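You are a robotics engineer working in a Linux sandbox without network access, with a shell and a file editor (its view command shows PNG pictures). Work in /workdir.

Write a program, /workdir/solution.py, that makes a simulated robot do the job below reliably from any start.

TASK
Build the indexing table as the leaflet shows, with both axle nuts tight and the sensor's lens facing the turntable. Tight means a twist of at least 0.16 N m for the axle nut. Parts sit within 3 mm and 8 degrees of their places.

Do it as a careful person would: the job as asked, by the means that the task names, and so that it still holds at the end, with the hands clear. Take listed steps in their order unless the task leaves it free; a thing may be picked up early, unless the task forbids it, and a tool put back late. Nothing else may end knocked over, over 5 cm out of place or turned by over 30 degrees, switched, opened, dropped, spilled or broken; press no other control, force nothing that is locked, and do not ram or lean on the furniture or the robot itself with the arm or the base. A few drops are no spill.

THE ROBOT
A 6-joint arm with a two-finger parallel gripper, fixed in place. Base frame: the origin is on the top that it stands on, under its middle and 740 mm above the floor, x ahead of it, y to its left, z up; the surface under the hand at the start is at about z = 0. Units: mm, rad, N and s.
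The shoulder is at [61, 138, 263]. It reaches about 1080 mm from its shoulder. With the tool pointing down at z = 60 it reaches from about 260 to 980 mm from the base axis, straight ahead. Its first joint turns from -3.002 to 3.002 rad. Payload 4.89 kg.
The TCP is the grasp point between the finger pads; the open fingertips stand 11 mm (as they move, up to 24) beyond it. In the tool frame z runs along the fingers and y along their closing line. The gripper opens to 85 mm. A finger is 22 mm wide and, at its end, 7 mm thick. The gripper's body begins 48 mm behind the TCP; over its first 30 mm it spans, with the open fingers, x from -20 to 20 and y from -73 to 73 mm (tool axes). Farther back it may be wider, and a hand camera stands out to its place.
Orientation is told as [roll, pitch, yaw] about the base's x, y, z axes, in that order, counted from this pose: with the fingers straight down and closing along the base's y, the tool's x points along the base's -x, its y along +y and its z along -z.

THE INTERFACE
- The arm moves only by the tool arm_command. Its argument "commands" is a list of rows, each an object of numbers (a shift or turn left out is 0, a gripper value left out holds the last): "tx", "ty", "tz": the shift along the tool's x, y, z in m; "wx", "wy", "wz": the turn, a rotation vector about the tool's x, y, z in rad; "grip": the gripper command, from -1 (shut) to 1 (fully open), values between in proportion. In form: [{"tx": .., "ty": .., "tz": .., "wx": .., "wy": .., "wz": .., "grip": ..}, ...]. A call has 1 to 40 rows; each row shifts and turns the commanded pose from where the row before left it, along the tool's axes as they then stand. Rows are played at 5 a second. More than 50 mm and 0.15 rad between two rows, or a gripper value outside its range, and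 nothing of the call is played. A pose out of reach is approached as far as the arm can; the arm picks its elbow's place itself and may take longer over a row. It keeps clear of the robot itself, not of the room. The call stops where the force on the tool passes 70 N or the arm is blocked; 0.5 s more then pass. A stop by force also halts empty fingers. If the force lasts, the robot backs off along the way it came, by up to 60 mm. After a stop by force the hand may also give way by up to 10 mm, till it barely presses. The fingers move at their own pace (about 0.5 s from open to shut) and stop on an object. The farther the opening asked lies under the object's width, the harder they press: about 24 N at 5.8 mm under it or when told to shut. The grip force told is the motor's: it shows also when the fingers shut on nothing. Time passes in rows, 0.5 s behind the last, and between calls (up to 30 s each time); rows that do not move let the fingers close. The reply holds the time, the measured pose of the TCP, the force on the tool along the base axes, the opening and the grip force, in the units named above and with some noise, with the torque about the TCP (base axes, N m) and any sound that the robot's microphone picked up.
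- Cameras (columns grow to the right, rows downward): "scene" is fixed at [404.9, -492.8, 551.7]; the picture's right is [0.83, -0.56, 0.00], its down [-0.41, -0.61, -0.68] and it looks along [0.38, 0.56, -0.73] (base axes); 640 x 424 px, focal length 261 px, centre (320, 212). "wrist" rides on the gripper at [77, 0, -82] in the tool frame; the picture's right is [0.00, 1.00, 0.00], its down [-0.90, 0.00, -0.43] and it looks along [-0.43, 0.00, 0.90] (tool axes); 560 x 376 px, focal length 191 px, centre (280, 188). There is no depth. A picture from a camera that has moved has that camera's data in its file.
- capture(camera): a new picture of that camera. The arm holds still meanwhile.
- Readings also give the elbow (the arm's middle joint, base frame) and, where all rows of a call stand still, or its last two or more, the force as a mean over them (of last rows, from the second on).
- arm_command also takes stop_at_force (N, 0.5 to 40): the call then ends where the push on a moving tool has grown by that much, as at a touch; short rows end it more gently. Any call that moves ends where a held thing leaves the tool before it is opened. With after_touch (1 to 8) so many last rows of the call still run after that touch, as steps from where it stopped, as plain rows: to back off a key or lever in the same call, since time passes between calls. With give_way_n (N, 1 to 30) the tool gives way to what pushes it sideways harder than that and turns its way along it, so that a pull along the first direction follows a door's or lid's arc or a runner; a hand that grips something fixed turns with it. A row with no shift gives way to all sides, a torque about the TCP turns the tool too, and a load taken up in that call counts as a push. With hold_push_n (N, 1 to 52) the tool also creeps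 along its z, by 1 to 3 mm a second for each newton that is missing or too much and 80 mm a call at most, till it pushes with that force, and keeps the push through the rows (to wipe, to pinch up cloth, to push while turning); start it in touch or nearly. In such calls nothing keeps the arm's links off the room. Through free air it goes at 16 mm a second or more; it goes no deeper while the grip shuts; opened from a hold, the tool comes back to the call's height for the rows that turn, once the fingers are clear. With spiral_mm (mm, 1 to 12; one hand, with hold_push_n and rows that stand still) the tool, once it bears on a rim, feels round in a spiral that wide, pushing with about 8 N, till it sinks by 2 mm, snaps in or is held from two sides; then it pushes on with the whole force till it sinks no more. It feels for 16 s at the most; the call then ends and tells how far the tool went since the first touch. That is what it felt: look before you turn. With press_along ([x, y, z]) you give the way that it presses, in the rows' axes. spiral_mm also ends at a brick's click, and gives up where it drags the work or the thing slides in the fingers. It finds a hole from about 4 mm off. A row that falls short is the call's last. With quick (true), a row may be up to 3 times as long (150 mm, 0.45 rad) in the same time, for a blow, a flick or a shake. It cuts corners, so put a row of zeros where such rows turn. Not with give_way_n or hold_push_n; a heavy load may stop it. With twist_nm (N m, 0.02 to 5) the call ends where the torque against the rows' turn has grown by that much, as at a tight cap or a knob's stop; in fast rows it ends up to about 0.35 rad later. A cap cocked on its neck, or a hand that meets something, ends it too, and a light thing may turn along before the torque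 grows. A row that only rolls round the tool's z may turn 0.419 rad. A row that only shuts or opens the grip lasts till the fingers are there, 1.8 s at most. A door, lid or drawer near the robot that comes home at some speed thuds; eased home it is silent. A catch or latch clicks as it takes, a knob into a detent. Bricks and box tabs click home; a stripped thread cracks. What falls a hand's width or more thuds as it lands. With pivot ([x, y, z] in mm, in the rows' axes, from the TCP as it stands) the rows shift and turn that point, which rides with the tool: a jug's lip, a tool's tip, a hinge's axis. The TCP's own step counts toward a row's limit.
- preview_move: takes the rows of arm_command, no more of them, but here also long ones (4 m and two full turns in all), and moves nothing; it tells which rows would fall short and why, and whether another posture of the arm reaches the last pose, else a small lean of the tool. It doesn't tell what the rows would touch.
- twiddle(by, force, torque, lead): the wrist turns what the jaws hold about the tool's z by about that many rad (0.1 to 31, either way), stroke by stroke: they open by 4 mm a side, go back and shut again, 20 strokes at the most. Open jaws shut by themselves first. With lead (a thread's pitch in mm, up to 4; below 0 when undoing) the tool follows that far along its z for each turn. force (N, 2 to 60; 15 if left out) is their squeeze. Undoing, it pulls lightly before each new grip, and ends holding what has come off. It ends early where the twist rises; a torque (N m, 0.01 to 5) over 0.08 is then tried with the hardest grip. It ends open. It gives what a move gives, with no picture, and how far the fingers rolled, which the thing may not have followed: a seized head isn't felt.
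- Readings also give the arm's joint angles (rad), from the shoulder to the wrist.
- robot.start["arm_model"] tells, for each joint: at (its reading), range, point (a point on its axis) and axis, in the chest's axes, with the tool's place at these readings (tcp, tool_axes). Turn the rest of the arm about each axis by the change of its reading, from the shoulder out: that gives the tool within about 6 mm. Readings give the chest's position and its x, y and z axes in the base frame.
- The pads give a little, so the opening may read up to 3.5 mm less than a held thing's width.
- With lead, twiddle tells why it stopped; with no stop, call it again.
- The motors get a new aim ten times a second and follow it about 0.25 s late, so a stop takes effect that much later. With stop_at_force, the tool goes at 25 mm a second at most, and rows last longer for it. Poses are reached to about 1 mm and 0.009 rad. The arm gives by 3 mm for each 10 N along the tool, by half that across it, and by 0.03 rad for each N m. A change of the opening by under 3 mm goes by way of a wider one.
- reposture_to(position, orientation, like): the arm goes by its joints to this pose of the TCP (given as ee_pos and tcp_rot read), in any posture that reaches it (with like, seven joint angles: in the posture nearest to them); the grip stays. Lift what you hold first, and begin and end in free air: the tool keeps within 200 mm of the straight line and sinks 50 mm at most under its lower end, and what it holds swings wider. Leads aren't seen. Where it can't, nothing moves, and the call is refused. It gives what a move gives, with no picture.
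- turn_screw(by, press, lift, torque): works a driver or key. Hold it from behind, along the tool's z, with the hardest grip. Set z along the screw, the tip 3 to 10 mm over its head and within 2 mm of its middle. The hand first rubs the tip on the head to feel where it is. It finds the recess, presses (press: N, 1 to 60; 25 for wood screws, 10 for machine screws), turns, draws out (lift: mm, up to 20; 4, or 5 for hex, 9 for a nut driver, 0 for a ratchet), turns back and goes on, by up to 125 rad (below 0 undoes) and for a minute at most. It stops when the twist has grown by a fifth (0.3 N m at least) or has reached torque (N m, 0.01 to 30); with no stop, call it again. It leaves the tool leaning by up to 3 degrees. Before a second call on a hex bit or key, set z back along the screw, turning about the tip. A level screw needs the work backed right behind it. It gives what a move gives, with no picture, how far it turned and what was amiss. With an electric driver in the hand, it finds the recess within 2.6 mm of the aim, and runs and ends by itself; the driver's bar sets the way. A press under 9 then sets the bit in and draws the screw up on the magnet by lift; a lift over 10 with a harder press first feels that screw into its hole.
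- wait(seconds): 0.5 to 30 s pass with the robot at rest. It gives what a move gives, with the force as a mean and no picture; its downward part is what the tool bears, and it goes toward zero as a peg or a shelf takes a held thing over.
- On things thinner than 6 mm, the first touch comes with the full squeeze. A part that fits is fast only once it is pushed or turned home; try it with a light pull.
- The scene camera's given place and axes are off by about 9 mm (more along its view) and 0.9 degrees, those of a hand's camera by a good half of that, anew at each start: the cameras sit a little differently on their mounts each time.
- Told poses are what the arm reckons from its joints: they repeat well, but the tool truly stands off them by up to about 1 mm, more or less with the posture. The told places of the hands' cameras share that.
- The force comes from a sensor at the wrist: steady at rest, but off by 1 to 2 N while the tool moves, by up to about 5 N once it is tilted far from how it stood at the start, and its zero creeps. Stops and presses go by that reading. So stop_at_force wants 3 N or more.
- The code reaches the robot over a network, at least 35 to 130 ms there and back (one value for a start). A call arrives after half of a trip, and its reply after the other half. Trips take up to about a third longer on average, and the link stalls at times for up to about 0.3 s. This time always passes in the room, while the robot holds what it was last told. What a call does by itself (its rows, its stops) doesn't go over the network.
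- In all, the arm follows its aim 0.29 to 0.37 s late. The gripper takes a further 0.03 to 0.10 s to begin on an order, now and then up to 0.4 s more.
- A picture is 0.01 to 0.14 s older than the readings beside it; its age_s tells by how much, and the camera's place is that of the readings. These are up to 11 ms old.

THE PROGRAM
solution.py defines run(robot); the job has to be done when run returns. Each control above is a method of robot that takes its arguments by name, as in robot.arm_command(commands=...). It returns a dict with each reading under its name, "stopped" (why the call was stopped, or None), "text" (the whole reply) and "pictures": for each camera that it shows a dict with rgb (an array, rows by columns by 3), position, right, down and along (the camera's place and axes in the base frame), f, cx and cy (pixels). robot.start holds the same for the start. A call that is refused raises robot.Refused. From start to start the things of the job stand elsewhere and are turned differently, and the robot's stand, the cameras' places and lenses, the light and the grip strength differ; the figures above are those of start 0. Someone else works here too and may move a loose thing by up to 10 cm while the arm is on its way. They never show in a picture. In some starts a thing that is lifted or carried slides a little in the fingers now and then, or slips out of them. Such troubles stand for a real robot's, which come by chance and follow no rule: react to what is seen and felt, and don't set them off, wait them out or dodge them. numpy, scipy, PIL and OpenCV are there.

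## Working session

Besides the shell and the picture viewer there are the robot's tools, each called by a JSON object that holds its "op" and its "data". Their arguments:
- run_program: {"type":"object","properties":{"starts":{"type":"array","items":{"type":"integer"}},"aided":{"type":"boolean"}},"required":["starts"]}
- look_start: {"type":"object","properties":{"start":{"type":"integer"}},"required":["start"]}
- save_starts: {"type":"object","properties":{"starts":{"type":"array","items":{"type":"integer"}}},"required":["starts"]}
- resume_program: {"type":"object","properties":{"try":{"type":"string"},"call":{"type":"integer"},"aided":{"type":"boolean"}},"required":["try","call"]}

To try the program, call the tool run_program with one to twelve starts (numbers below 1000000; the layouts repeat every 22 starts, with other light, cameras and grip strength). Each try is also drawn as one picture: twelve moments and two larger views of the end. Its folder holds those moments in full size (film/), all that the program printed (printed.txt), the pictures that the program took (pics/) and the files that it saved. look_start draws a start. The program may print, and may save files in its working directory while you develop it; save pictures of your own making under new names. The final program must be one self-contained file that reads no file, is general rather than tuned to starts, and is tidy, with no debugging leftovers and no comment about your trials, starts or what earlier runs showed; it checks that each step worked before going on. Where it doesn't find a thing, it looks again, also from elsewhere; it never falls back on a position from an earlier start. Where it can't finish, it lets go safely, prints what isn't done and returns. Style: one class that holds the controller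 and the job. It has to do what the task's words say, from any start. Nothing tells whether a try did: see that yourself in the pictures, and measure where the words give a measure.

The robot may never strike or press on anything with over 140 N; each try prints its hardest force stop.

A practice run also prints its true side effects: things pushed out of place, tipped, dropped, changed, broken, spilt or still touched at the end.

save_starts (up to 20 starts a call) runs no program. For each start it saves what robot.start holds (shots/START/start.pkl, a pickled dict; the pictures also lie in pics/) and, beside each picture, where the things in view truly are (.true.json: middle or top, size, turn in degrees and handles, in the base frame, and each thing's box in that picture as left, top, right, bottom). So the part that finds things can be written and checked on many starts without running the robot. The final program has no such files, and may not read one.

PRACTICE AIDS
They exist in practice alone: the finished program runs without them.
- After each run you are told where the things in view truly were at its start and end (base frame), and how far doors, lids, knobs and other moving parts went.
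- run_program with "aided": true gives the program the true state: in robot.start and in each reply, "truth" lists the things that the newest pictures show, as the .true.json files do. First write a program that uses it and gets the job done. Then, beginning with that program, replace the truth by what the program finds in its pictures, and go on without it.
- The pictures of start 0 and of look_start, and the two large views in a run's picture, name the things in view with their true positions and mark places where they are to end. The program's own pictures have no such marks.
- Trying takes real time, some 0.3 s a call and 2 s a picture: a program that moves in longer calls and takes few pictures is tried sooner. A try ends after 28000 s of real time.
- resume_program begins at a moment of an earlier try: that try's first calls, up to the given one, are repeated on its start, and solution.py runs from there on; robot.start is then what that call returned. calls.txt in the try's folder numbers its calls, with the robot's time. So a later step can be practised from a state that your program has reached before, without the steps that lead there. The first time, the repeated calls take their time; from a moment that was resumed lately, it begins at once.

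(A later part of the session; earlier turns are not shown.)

{"op": "run_program", "data": {"starts": [211,212,213,214,215,216,217,218,219,220,221]}}

```text
start 211: the program ran to its end; ended at 890 s after 342 calls; force stops 0; side effects: none; picture: runs/039_start211/film.png
truly, at the start (base frame, mm): indexer base middle [480.0, 45.0, 45.0], turned 0.0 degrees; short spacer middle [828.0, -8.0, 5.0], turned 51.0 degrees; long spacer middle [742.0, -110.0, 9.0], turned 37.0 degrees; drive wheel middle [814.0, 109.0, 24.0], turned 26.0 degrees; star wheel middle [205.0, -87.0, 23.0], turned 17.0 degrees; turntable middle [219.0, 108.0, 10.0], turned 21.0 degrees; hand wheel middle [889.0, -122.0, 7.0], turned -29.0 degrees; workpiece nest middle [441.0, -92.0, 8.0], turned 69.0 degrees; workpiece nest middle [361.0, -164.0, 8.0], turned 150.0 degrees; workpiece nest middle [673.0, 34.0, 8.0], turned -79.0 degrees; workpiece nest middle [548.0, -159.0, 8.0], turned 69.0 degrees; optical sensor middle [463.0, 158.0, 14.0], turned 21.0 degrees; axle nut middle [642.0, -69.0, 7.0], turned -109.0 degrees; axle nut middle [586.0, -75.0, 7.0], turned 58.0 degrees; leaflet middle [492.0, 355.0, 133.0], turned -2.0 degrees
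truly, at the end (base frame, mm): indexer base middle [480.0, 45.0, 45.0], turned 0.0 degrees; drive wheel middle [581.0, 45.0, 46.0], turned 0.0 degrees; star wheel middle [470.0, 45.0, 52.0], turned 0.0 degrees; turntable middle [470.0, 45.0, 66.0], turned 0.0 degrees; hand wheel middle [570.0, 45.0, 63.0], turned 0.0 degrees; workpiece nest middle [520.0, 45.0, 70.0], turned 114.0 degrees; workpiece nest middle [470.0, -6.0, 70.0], turned 136.0 degrees; workpiece nest middle [420.0, 44.0, 70.0], turned -49.0 degrees; workpiece nest middle [470.0, 95.0, 70.0], turned 69.0 degrees; optical sensor middle [370.0, 45.0, 76.0], turned 1.0 degrees; axle nut middle [570.0, 45.0, 78.0], turned -94.0 degrees; axle nut middle [470.0, 45.0, 84.0], turned 74.0 degrees; leaflet middle [492.0, 355.0, 133.0], turned -2.0 degrees
An axle nut is tight, with a twist of 0.29 N m.
An axle nut is tight, with a twist of 0.30 N m.
Trying again: the sensor needs another grip.
Done: the indexing table is built.

start 212: the program ran to its end; ended at 830 s after 318 calls; force stops 0; side effects: none; picture: runs/039_start212/film.png
truly, at the start (base frame, mm): indexer base middle [480.0, -5.0, 45.0], turned 0.0 degrees; short spacer middle [711.0, -188.0, 5.0], turned -134.0 degrees; long spacer middle [618.0, -148.0, 9.0], turned -20.0 degrees; drive wheel middle [784.0, 66.0, 24.0], turned 76.0 degrees; star wheel middle [246.0, -101.0, 23.0], turned 31.0 degrees; turntable middle [220.0, 85.0, 10.0], turned 8.0 degrees; hand wheel middle [912.0, 40.0, 7.0], turned -151.0 degrees; workpiece nest middle [389.0, -137.0, 8.0], turned -169.0 degrees; workpiece nest middle [405.0, 133.0, 8.0], turned 38.0 degrees; workpiece nest middle [372.0, -224.0, 8.0], turned -90.0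 degrees; workpiece nest middle [547.0, 118.0, 8.0], turned -180.0 degrees; optical sensor middle [654.0, 75.0, 14.0], turned 161.0 degrees; axle nut middle [517.0, -144.0, 7.0], turned -68.0 degrees; axle nut middle [839.0, -195.0, 7.0], turned -165.0 degrees; leaflet middle [513.0, 297.0, 133.0], turned 2.0 degrees
truly, at the end (base frame, mm): indexer base middle [480.0, -5.0, 45.0], turned 0.0 degrees; drive wheel middle [581.0, -5.0, 46.0], turned 0.0 degrees; star wheel middle [470.0, -5.0, 52.0], turned 90.0 degrees; turntable middle [469.0, -5.0, 66.0], turned 1.0 degrees; hand wheel middle [570.0, -5.0, 63.0], turned -180.0 degrees; workpiece nest middle [471.0, -55.0, 70.0], turned 162.0 degrees; workpiece nest middle [468.0, 44.0, 70.0], turned -21.0 degrees; workpiece nest middle [420.0, -7.0, 70.0], turned -14.0 degrees; workpiece nest middle [520.0, -4.0, 70.0], turned 118.0 degrees; optical sensor middle [369.0, -5.0, 76.0], turned 0.0 degrees; axle nut middle [470.0, -5.0, 84.0], turned -46.0 degrees; axle nut middle [570.0, -5.0, 78.0], turned -160.0 degrees; leaflet middle [513.0, 297.0, 133.0], turned 2.0 degrees
An axle nut is tight, with a twist of 0.23 N m.
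An axle nut is tight, with a twist of 0.26 N m.
Done: the indexing table is built.

start 213: the program ran to its end; ended at 889 s after 334 calls; force stops 0; side effects: none; picture: runs/039_start213/film.png
truly, at the start (base frame, mm): indexer base middle [200.0, 482.0, 45.0], turned 88.0 degrees; short spacer middle [320.0, 612.0, 5.0], turned 177.0 degrees; long spacer middle [408.0, 687.0, 9.0], turned -91.0 degrees; drive wheel middle [88.0, 737.0, 24.0], turned -81.0 degrees; star wheel middle [325.0, 227.0, 23.0], turned 93.0 degrees; turntable middle [134.0, 208.0, 10.0], turned 108.0 degrees; hand wheel middle [222.0, 912.0, 7.0], turned 154.0 degrees; workpiece nest middle [381.0, 548.0, 8.0], turned -116.0 degrees; workpiece nest middle [384.0, 409.0, 8.0], turned 99.0 degrees; workpiece nest middle [329.0, 680.0, 8.0], turned 8.0 degrees; workpiece nest middle [435.0, 327.0, 8.0], turned 107.0 degrees; optical sensor middle [30.0, 384.0, 14.0], turned 161.0 degrees; axle nut middle [270.0, 835.0, 7.0], turned 114.0 degrees; axle nut middle [338.0, 792.0, 7.0], turned 19.0 degrees; leaflet middle [-111.0, 549.0, 133.0], turned 88.0 degrees
truly, at the end (base frame, mm): indexer base middle [200.0, 482.0, 45.0], turned 88.0 degrees; drive wheel middle [203.0, 583.0, 46.0], turned 88.0 degrees; turntable middle [199.0, 472.0, 66.0], turned 87.0 degrees; hand wheel middle [203.0, 572.0, 63.0], turned 178.0 degrees; workpiece nest middle [202.0, 522.0, 70.0], turned -89.0 degrees; workpiece nest middle [250.0, 470.0, 70.0], turned 96.0 degrees; workpiece nest middle [149.0, 474.0, 70.0], turned -24.0 degrees; workpiece nest middle [197.0, 422.0, 70.0], turned 164.0 degrees; optical sensor middle [196.0, 372.0, 76.0], turned 88.0 degrees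; axle nut middle [203.0, 572.0, 78.0], turned 112.0 degrees; axle nut middle [199.0, 472.0, 84.0], turned 17.0 degrees; leaflet middle [-111.0, 549.0, 133.0], turned 88.0 degrees
An axle nut is tight, with a twist of 0.27 N m.
An axle nut is tight, with a twist of 0.31 N m.
Done: the indexing table is built.

start 214: the program ran to its end; ended at 898 s after 355 calls; force stops 0; side effects: none; picture: runs/039_start214/film.png
truly, at the start (base frame, mm): indexer base middle [200.0, 509.0, 45.0], turned 90.0 degrees; short spacer middle [136.0, 887.0, 5.0], turned -59.0 degrees; long spacer middle [300.0, 730.0, 9.0], turned 151.0 degrees; drive wheel middle [131.0, 751.0, 24.0], turned -119.0 degrees; star wheel middle [341.0, 253.0, 23.0], turned 91.0 degrees; turntable middle [123.0, 205.0, 10.0], turned 96.0 degrees; hand wheel middle [315.0, 898.0, 7.0], turned 103.0 degrees; workpiece nest middle [332.0, 380.0, 8.0], turned 162.0 degrees; workpiece nest middle [333.0, 575.0, 8.0], turned -39.0 degrees; workpiece nest middle [75.0, 536.0, 8.0], turned -65.0 degrees; workpiece nest middle [412.0, 543.0, 8.0], turned 102.0 degrees; optical sensor middle [208.0, 325.0, 14.0], turned -112.0 degrees; axle nut middle [400.0, 842.0, 7.0], turned 160.0 degrees; axle nut middle [383.0, 787.0, 7.0], turned 2.0 degrees
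truly, at the end (base frame, mm): indexer base middle [199.0, 509.0, 45.0], turned 90.0 degrees; drive wheel middle [199.0, 611.0, 46.0], turned 89.0 degrees; turntable middle [199.0, 499.0, 66.0], turned 90.0 degrees; hand wheel middle [199.0, 599.0, 63.0], turned 89.0 degrees; workpiece nest middle [199.0, 449.0, 70.0], turned 176.0 degrees; workpiece nest middle [249.0, 498.0, 70.0], turned -55.0 degrees; workpiece nest middle [199.0, 549.0, 70.0], turned -6.0 degrees; workpiece nest middle [149.0, 499.0, 70.0], turned 41.0 degrees; optical sensor middle [199.0, 399.0, 76.0], turned 90.0 degrees; axle nut middle [199.0, 599.0, 78.0], turned 160.0 degrees; axle nut middle [199.0, 499.0, 84.0], turned 3.0 degrees; leaflet middle [-112.0, 464.0, 133.0], turned 89.0 degrees
An axle nut is tight, with a twist of 0.30 N m.
An axle nut is tight, with a twist of 0.24 N m.
Trying again: the nest has slipped out of the fingers.
Done: the indexing table is built.

start 215: the program ran to its end; ended at 885 s after 332 calls; force stops 0; side effects: none; picture: runs/039_start215/film.png
truly, at the start (base frame, mm): indexer base middle [91.0, 490.0, 45.0], turned 90.0 degrees; short spacer middle [308.0, 634.0, 5.0], turned 0.0 degrees; long spacer middle [-32.0, 583.0, 9.0], turned -62.0 degrees; drive wheel middle [40.0, 778.0, 24.0], turned -72.0 degrees; star wheel middle [260.0, 192.0, 23.0], turned 84.0 degrees; turntable middle [40.0, 220.0, 10.0], turned 114.0 degrees; hand wheel middle [231.0, 848.0, 7.0], turned 105.0 degrees; workpiece nest middle [286.0, 305.0, 8.0], turned -174.0 degrees; workpiece nest middle [248.0, 401.0, 8.0], turned -98.0 degrees; workpiece nest middle [261.0, 701.0, 8.0], turned 78.0 degrees; workpiece nest middle [308.0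, 516.0, 8.0], turned -91.0 degrees; optical sensor middle [-34.0, 410.0, 14.0], turned 101.0 degrees; axle nut middle [182.0, 762.0, 7.0], turned 47.0 degrees; axle nut middle [235.0, 538.0, 7.0], turned -145.0 degrees
truly, at the end (base frame, mm): indexer base middle [91.0, 490.0, 45.0], turned 91.0 degrees; drive wheel middle [90.0, 591.0, 46.0], turned 92.0 degrees; turntable middle [92.0, 480.0, 66.0], turned 90.0 degrees; hand wheel middle [91.0, 580.0, 63.0], turned 92.0 degrees; workpiece nest middle [91.0, 431.0, 70.0], turned -141.0 degrees; workpiece nest middle [142.0, 480.0, 70.0], turned -98.0 degrees; workpiece nest middle [42.0, 481.0, 70.0], turned 48.0 degrees; workpiece nest middle [92.0, 531.0, 70.0], turned -31.0 degrees; optical sensor middle [92.0, 380.0, 76.0], turned 91.0 degrees; axle nut middle [90.0, 580.0, 78.0], turned 57.0 degrees; axle nut middle [91.0, 480.0, 84.0], turned -123.0 degrees; leaflet middle [-186.0, 480.0, 133.0], turned 86.0 degrees
Trying again: the star wheel is not between the fingers.
Trying again: the star wheel is no longer where it was.
An axle nut is tight, with a twist of 0.23 N m.
An axle nut is tight, with a twist of 0.21 N m.
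Done: the indexing table is built.

start 216: the program ran to its end; ended at 912 s after 349 calls; force stops 0; side effects: none; picture: runs/039_start216/film.png
truly, at the start (base frame, mm): indexer base middle [520.0, 82.0, 45.0], turned 5.0 degrees; short spacer middle [451.0, 232.0, 5.0], turned -50.0 degrees; long spacer middle [781.0, -43.0, 9.0], turned -94.0 degrees; drive wheel middle [832.0, 98.0, 24.0], turned -14.0 degrees; star wheel middle [250.0, -68.0, 23.0], turned 10.0 degrees; turntable middle [233.0, 162.0, 10.0], turned 23.0 degrees; hand wheel middle [721.0, -111.0, 7.0], turned 16.0 degrees; workpiece nest middle [380.0, -91.0, 8.0], turned 160.0 degrees; workpiece nest middle [632.0, -44.0, 8.0], turned -163.0 degrees; workpiece nest middle [533.0, -62.0, 8.0], turned 162.0 degrees; workpiece nest middle [621.0, -119.0, 8.0], turned -95.0 degrees; optical sensor middle [588.0, 238.0, 14.0], turned 38.0 degrees; axle nut middle [836.0, -52.0, 7.0], turned 79.0 degrees; axle nut middle [705.0, -11.0, 7.0], turned -60.0 degrees; leaflet middle [509.0, 389.0, 133.0], turned 4.0 degrees
truly, at the end (base frame, mm): indexer base middle [520.0, 82.0, 45.0], turned 5.0 degrees; drive wheel middle [621.0, 92.0, 46.0], turned 6.0 degrees; star wheel middle [510.0, 81.0, 52.0], turned 5.0 degrees; turntable middle [510.0, 81.0, 66.0], turned 6.0 degrees; hand wheel middle [609.0, 90.0, 63.0], turned 96.0 degrees; workpiece nest middle [461.0, 76.0, 70.0], turned -165.0 degrees; workpiece nest middle [560.0, 86.0, 70.0], turned -127.0 degrees; workpiece nest middle [506.0, 131.0, 70.0], turned 153.0 degrees; workpiece nest middle [515.0, 31.0, 70.0], turned -89.0 degrees; optical sensor middle [410.0, 73.0, 76.0], turned 5.0 degrees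; axle nut middle [609.0, 90.0, 78.0], turned 93.0 degrees; axle nut middle [510.0, 81.0, 84.0], turned -87.0 degrees; leaflet middle [509.0, 389.0, 133.0], turned 4.0 degrees
Trying again: the turntable has slipped out of the fingers.
An axle nut is tight, with a twist of 0.21 N m.
An axle nut is tight, with a twist of 0.21 N m.
Done: the indexing table is built.

start 217: the program ran to its end; ended at 871 s after 333 calls; force stops 0; side effects: none; picture: runs/039_start217/film.png
truly, at the start (base frame, mm): indexer base middle [109.0, 488.0, 45.0], turned -86.0 degrees; long spacer middle [421.0, 741.0, 9.0], turned -23.0 degrees; drive wheel middle [165.0, 741.0, 24.0], turned 128.0 degrees; star wheel middle [310.0, 176.0, 23.0], turned 95.0 degrees; turntable middle [147.0, 184.0, 10.0], turned 94.0 degrees; hand wheel middle [395.0, 802.0, 7.0], turned -73.0 degrees; workpiece nest middle [434.0, 406.0, 8.0], turned 2.0 degrees; workpiece nest middle [307.0, 538.0, 8.0], turned 96.0 degrees; workpiece nest middle [321.0, 346.0, 8.0], turned -23.0 degrees; workpiece nest middle [395.0, 677.0, 8.0], turned -60.0 degrees; optical sensor middle [343.0, 454.0, 14.0], turned 131.0 degrees; axle nut middle [326.0, 611.0, 7.0], turned 48.0 degrees
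truly, at the end (base frame, mm): indexer base middle [109.0, 488.0, 45.0], turned -86.0 degrees; drive wheel middle [115.0, 387.0, 46.0], turned -86.0 degrees; star wheel middle [108.0, 498.0, 52.0], turned -176.0 degrees; turntable middle [108.0, 498.0, 66.0], turned 93.0 degrees; hand wheel middle [114.0, 398.0, 63.0], turned -86.0 degrees; workpiece nest middle [112.0, 448.0, 70.0], turned 65.0 degrees; workpiece nest middle [158.0, 501.0, 70.0], turned 83.0 degrees; workpiece nest middle [106.0, 548.0, 70.0], turned 26.0 degrees; workpiece nest middle [59.0, 495.0, 70.0], turned -101.0 degrees; optical sensor middle [102.0, 598.0, 76.0], turned -86.0 degrees; axle nut middle [115.0, 398.0, 78.0], turned 135.0 degrees; axle nut middle [108.0, 498.0, 84.0], turned 67.0 degrees; leaflet middle [-115.0, 446.0, 133.0], turned 89.0 degrees
Trying again: the short spacer is not between the fingers.
Trying again: the short spacer is no longer where it was.
An axle nut is tight, with a twist of 0.29 N m.
An axle nut is tight, with a twist of 0.29 N m.
Done: the indexing table is built.

start 218: the program ran to its end; ended at 1111 s after 438 calls; force stops 0; side effects: none; picture: runs/039_start218/film.png
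truly, at the start (base frame, mm): indexer base middle [479.0, 19.0, 45.0], turned 0.0 degrees; short spacer middle [764.0, -78.0, 5.0], turned -33.0 degrees; long spacer middle [467.0, -116.0, 9.0], turned -102.0 degrees; drive wheel middle [767.0, 142.0, 24.0], turned -92.0 degrees; star wheel middle [200.0, -114.0, 23.0], turned 22.0 degrees; turntable middle [199.0, 98.0, 10.0], turned 6.0 degrees; hand wheel middle [834.0, -14.0, 7.0], turned -51.0 degrees; workpiece nest middle [398.0, -131.0, 8.0], turned 179.0 degrees; workpiece nest middle [564.0, -122.0, 8.0], turned 62.0 degrees; workpiece nest middle [708.0, 9.0, 8.0], turned 98.0 degrees; workpiece nest middle [587.0, 152.0, 8.0], turned -154.0 degrees; optical sensor middle [660.0, 125.0, 14.0], turned -127.0 degrees; axle nut middle [853.0, -94.0, 7.0], turned -110.0 degrees; axle nut middle [723.0, -152.0, 7.0], turned 96.0 degrees
truly, at the end (base frame, mm): indexer base middle [478.0, 19.0, 45.0], turned 0.0 degrees; drive wheel middle [580.0, 20.0, 46.0], turned 1.0 degrees; star wheel middle [469.0, 19.0, 52.0], turned 91.0 degrees; turntable middle [469.0, 19.0, 66.0], turned 2.0 degrees; hand wheel middle [569.0, 20.0, 63.0], turned -89.0 degrees; workpiece nest middle [467.0, 69.0, 70.0], turned 150.0 degrees; workpiece nest middle [471.0, -32.0, 70.0], turned 37.0 degrees; workpiece nest middle [419.0, 17.0, 70.0], turned 92.0 degrees; workpiece nest middle [519.0, 21.0, 70.0], turned -166.0 degrees; optical sensor middle [368.0, 19.0, 76.0], turned 0.0 degrees; axle nut middle [568.0, 20.0, 78.0], turned 8.0 degrees; axle nut middle [468.0, 19.0, 84.0], turned 108.0 degrees; leaflet middle [531.0, 343.0, 133.0], turned 2.0 degrees
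An axle nut is tight, with a twist of 0.21 N m.
Trying again: the nut has slipped out of the fingers.
Trying again: the nut is no longer where it was.
An axle nut is tight, with a twist of 0.22 N m.
Trying again: the nest is no longer where it was.
Trying again: the nest has slipped out of the fingers.
Done: the indexing table is built.

start 219: the program ran to its end; ended at 854 s after 325 calls; force stops 0; side effects: none; picture: runs/039_start219/film.png
truly, at the start (base frame, mm): indexer base middle [488.0, 65.0, 45.0], turned 1.0 degrees; short spacer middle [636.0, -55.0, 5.0], turned -90.0 degrees; long spacer middle [662.0, 119.0, 9.0], turned 6.0 degrees; drive wheel middle [867.0, 220.0, 24.0], turned -162.0 degrees; star wheel middle [225.0, -45.0, 23.0], turned 24.0 degrees; turntable middle [212.0, 164.0, 10.0], turned 28.0 degrees; hand wheel middle [805.0, 39.0, 7.0], turned 65.0 degrees; workpiece nest middle [347.0, -105.0, 8.0], turned 176.0 degrees; workpiece nest middle [451.0, -78.0, 8.0], turned -161.0 degrees; workpiece nest middle [852.0, -64.0, 8.0], turned 48.0 degrees; workpiece nest middle [729.0, -19.0, 8.0], turned 174.0 degrees; optical sensor middle [674.0, 72.0, 14.0], turned -96.0 degrees; axle nut middle [637.0, -122.0, 7.0], turned 46.0 degrees; axle nut middle [629.0, 227.0, 7.0], turned 39.0 degrees
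truly, at the end (base frame, mm): indexer base middle [488.0, 65.0, 45.0], turned 1.0 degrees; drive wheel middle [590.0, 66.0, 46.0], turned 1.0 degrees; star wheel middle [478.0, 65.0, 52.0], turned 1.0 degrees; turntable middle [478.0, 65.0, 66.0], turned 1.0 degrees; hand wheel middle [578.0, 66.0, 63.0], turned 91.0 degrees; workpiece nest middle [477.0, 115.0, 70.0], turned -167.0 degrees; workpiece nest middle [529.0, 66.0, 70.0], turned -129.0 degrees; workpiece nest middle [428.0, 64.0, 70.0], turned 49.0 degrees; workpiece nest middle [480.0, 15.0, 70.0], turned 115.0 degrees; optical sensor middle [378.0, 64.0, 76.0], turned 1.0 degrees; axle nut middle [578.0, 66.0, 78.0], turned 129.0 degrees; axle nut middle [478.0, 65.0, 84.0], turned 28.0 degrees
An axle nut is tight, with a twist of 0.28 N m.
An axle nut is tight, with a twist of 0.24 N m.
Done: the indexing table is built.

start 220: the program ran to its end; ended at 897 s after 337 calls; force stops 0; side effects: none; picture: runs/039_start220/film.png
truly, at the start (base frame, mm): indexer base middle [495.0, 74.0, 45.0], turned 1.0 degrees; short spacer middle [752.0, 1.0, 5.0], turned 55.0 degrees; long spacer middle [654.0, -58.0, 9.0], turned 27.0 degrees; drive wheel middle [802.0, 101.0, 24.0], turned -4.0 degrees; star wheel middle [207.0, -80.0, 23.0], turned 26.0 degrees; turntable middle [234.0, 122.0, 10.0], turned 17.0 degrees; hand wheel middle [896.0, -47.0, 7.0], turned 68.0 degrees; workpiece nest middle [449.0, -105.0, 8.0], turned -10.0 degrees; workpiece nest middle [333.0, -53.0, 8.0], turned -176.0 degrees; workpiece nest middle [752.0, -102.0, 8.0], turned -170.0 degrees; workpiece nest middle [526.0, -99.0, 8.0], turned -159.0 degrees; optical sensor middle [364.0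, 199.0, 14.0], turned -31.0 degrees; axle nut middle [641.0, -151.0, 7.0], turned 38.0 degrees; axle nut middle [686.0, 14.0, 7.0], turned -105.0 degrees; leaflet middle [431.0, 353.0, 133.0], turned -1.0 degrees
truly, at the end (base frame, mm): indexer base middle [495.0, 75.0, 45.0], turned 1.0 degrees; drive wheel middle [597.0, 76.0, 46.0], turned 1.0 degrees; star wheel middle [485.0, 75.0, 52.0], turned 1.0 degrees; turntable middle [485.0, 75.0, 66.0], turned 1.0 degrees; hand wheel middle [586.0, 76.0, 63.0], turned 91.0 degrees; workpiece nest middle [484.0, 125.0, 70.0], turned -39.0 degrees; workpiece nest middle [487.0, 25.0, 70.0], turned 155.0 degrees; workpiece nest middle [436.0, 73.0, 70.0], turned -168.0 degrees; workpiece nest middle [536.0, 76.0, 70.0], turned -142.0 degrees; optical sensor middle [385.0, 74.0, 76.0], turned 0.0 degrees; axle nut middle [585.0, 76.0, 78.0], turned 57.0 degrees; axle nut middle [485.0, 74.0, 84.0], turned -102.0 degrees; leaflet middle [431.0, 353.0, 133.0], turned -1.0 degrees
Trying again: the star wheel is not between the fingers.
Trying again: the star wheel is no longer where it was.
Trying again: the star wheel needs another grip.
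An axle nut is tight, with a twist of 0.29 N m.
An axle nut is tight, with a twist of 0.27 N m.
Done: the indexing table is built.

start 221: the program ran to its end; ended at 948 s after 356 calls; force stops 0; side effects: none; picture: runs/039_start221/film.png
truly, at the start (base frame, mm): indexer base middle [105.0, 480.0, 45.0], turned 90.0 degrees; short spacer middle [207.0, 844.0, 5.0], turned 128.0 degrees; long spacer middle [249.0, 667.0, 9.0], turned 26.0 degrees; drive wheel middle [11.0, 744.0, 24.0], turned 132.0 degrees; star wheel middle [268.0, 208.0, 23.0], turned 96.0 degrees; turntable middle [23.0, 233.0, 10.0], turned 108.0 degrees; hand wheel middle [287.0, 868.0, 7.0], turned -18.0 degrees; workpiece nest middle [298.0, 503.0, 8.0], turned 95.0 degrees; workpiece nest middle [-44.0, 457.0, 8.0], turned 13.0 degrees; workpiece nest middle [320.0, 599.0, 8.0], turned -73.0 degrees; workpiece nest middle [109.0, 881.0, 8.0], turned -168.0 degrees; optical sensor middle [208.0, 615.0, 14.0], turned -115.0 degrees; axle nut middle [157.0, 789.0, 7.0], turned 112.0 degrees; axle nut middle [154.0, 680.0, 7.0], turned -72.0 degrees; leaflet middle [-203.0, 461.0, 133.0], turned 86.0 degrees
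truly, at the end (base frame, mm): indexer base middle [105.0, 480.0, 45.0], turned 90.0 degrees; drive wheel middle [105.0, 581.0, 46.0], turned 90.0 degrees; turntable middle [105.0, 470.0, 66.0], turned 89.0 degrees; hand wheel middle [106.0, 570.0, 63.0], turned 0.0 degrees; workpiece nest middle [155.0, 468.0, 70.0], turned 79.0 degrees; workpiece nest middle [107.0, 520.0, 70.0], turned 26.0 degrees; workpiece nest middle [104.0, 420.0, 70.0], turned -16.0 degrees; workpiece nest middle [56.0, 471.0, 70.0], turned 130.0 degrees; optical sensor middle [105.0, 370.0, 76.0], turned 90.0 degrees; axle nut middle [105.0, 570.0, 78.0], turned 124.0 degrees; axle nut middle [105.0, 470.0, 84.0], turned -77.0 degrees; leaflet middle [-203.0, 461.0, 133.0], turned 86.0 degrees
An axle nut is tight, with a twist of 0.21 N m.
An axle nut is tight, with a twist of 0.19 N m.
Done: the indexing table is built.
```

View /workdir/runs/039_start218/film.png

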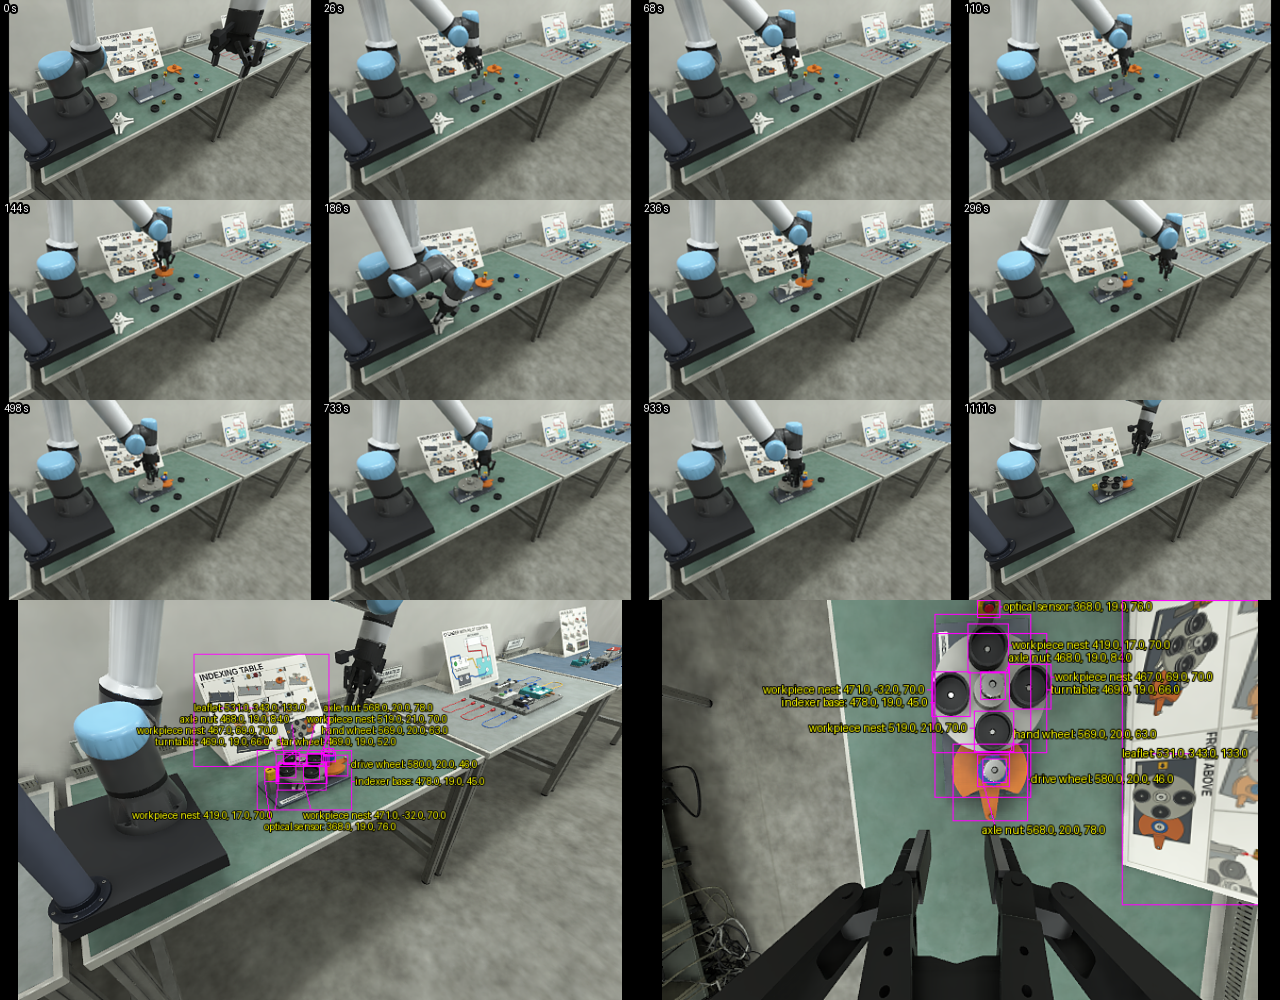

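```bash
cd /workdir && cp -r src tmp/src_039 && cp solution.py tmp/solution_039.py && grep -n "#" solution.py | cut -c1-150 && grep -n "open(\|pickle\|truth\|import " solution.py
```

```text
16:# ---------------------------------------------------------------- part models
17:# A footprint is a function (x, y) -> signed distance, negative inside.
135:# ------------------------------------------------------------------- geometry
195:# --------------------------------------------------------------------- vision
197:FAINT = 2.5  # the gradient below which an edge is lost in the grain
596:    green = cv2.morphologyEx(green, cv2.MORPH_CLOSE, np.ones((27, 27)))  # bridges the parts that lie at its edge
603:# -------------------------------------------------------- reach and clearance
606:SHOULDER = np.array([60.0, 0.0, 263.0])  # on the first joint's axis
739:# ----------------------------------------------------- parts that have fallen
847:# -------------------------------------------------------------------- the job
867:HEADROOM = 61.0     # how far the TCP keeps over things on its way
868:SURE = 0.5          # the share of a model's edges that a picture has to bear out
869:TOUCH = 7.0         # the force that ends a guarded move
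870:THREAD_START = 7.0  # how far over its seat a nut rests before it is turned
872:TIGHT = 0.16        # N m
873:SEATED = 2.3        # how far over its seat a part may seem to be
893:    # ---- moving
960:        if not self.play(rows) and self.opening < opening - 3:  # a stop halts the fingers as they open
966:    # ---- looking
1087:            if yaw:  # it may not stand out from what it lies on
1158:    # ---- planning
1193:        if thing.kind == "sensor":  # the fingers keep off the lens where they can
1223:    # ---- handling
1459:    # ---- the whole job
8:from functools import lru_cache
9:from types import SimpleNamespace as Record
11:import cv2
12:import numpy as np
13:from scipy.spatial.transform import Rotation
```

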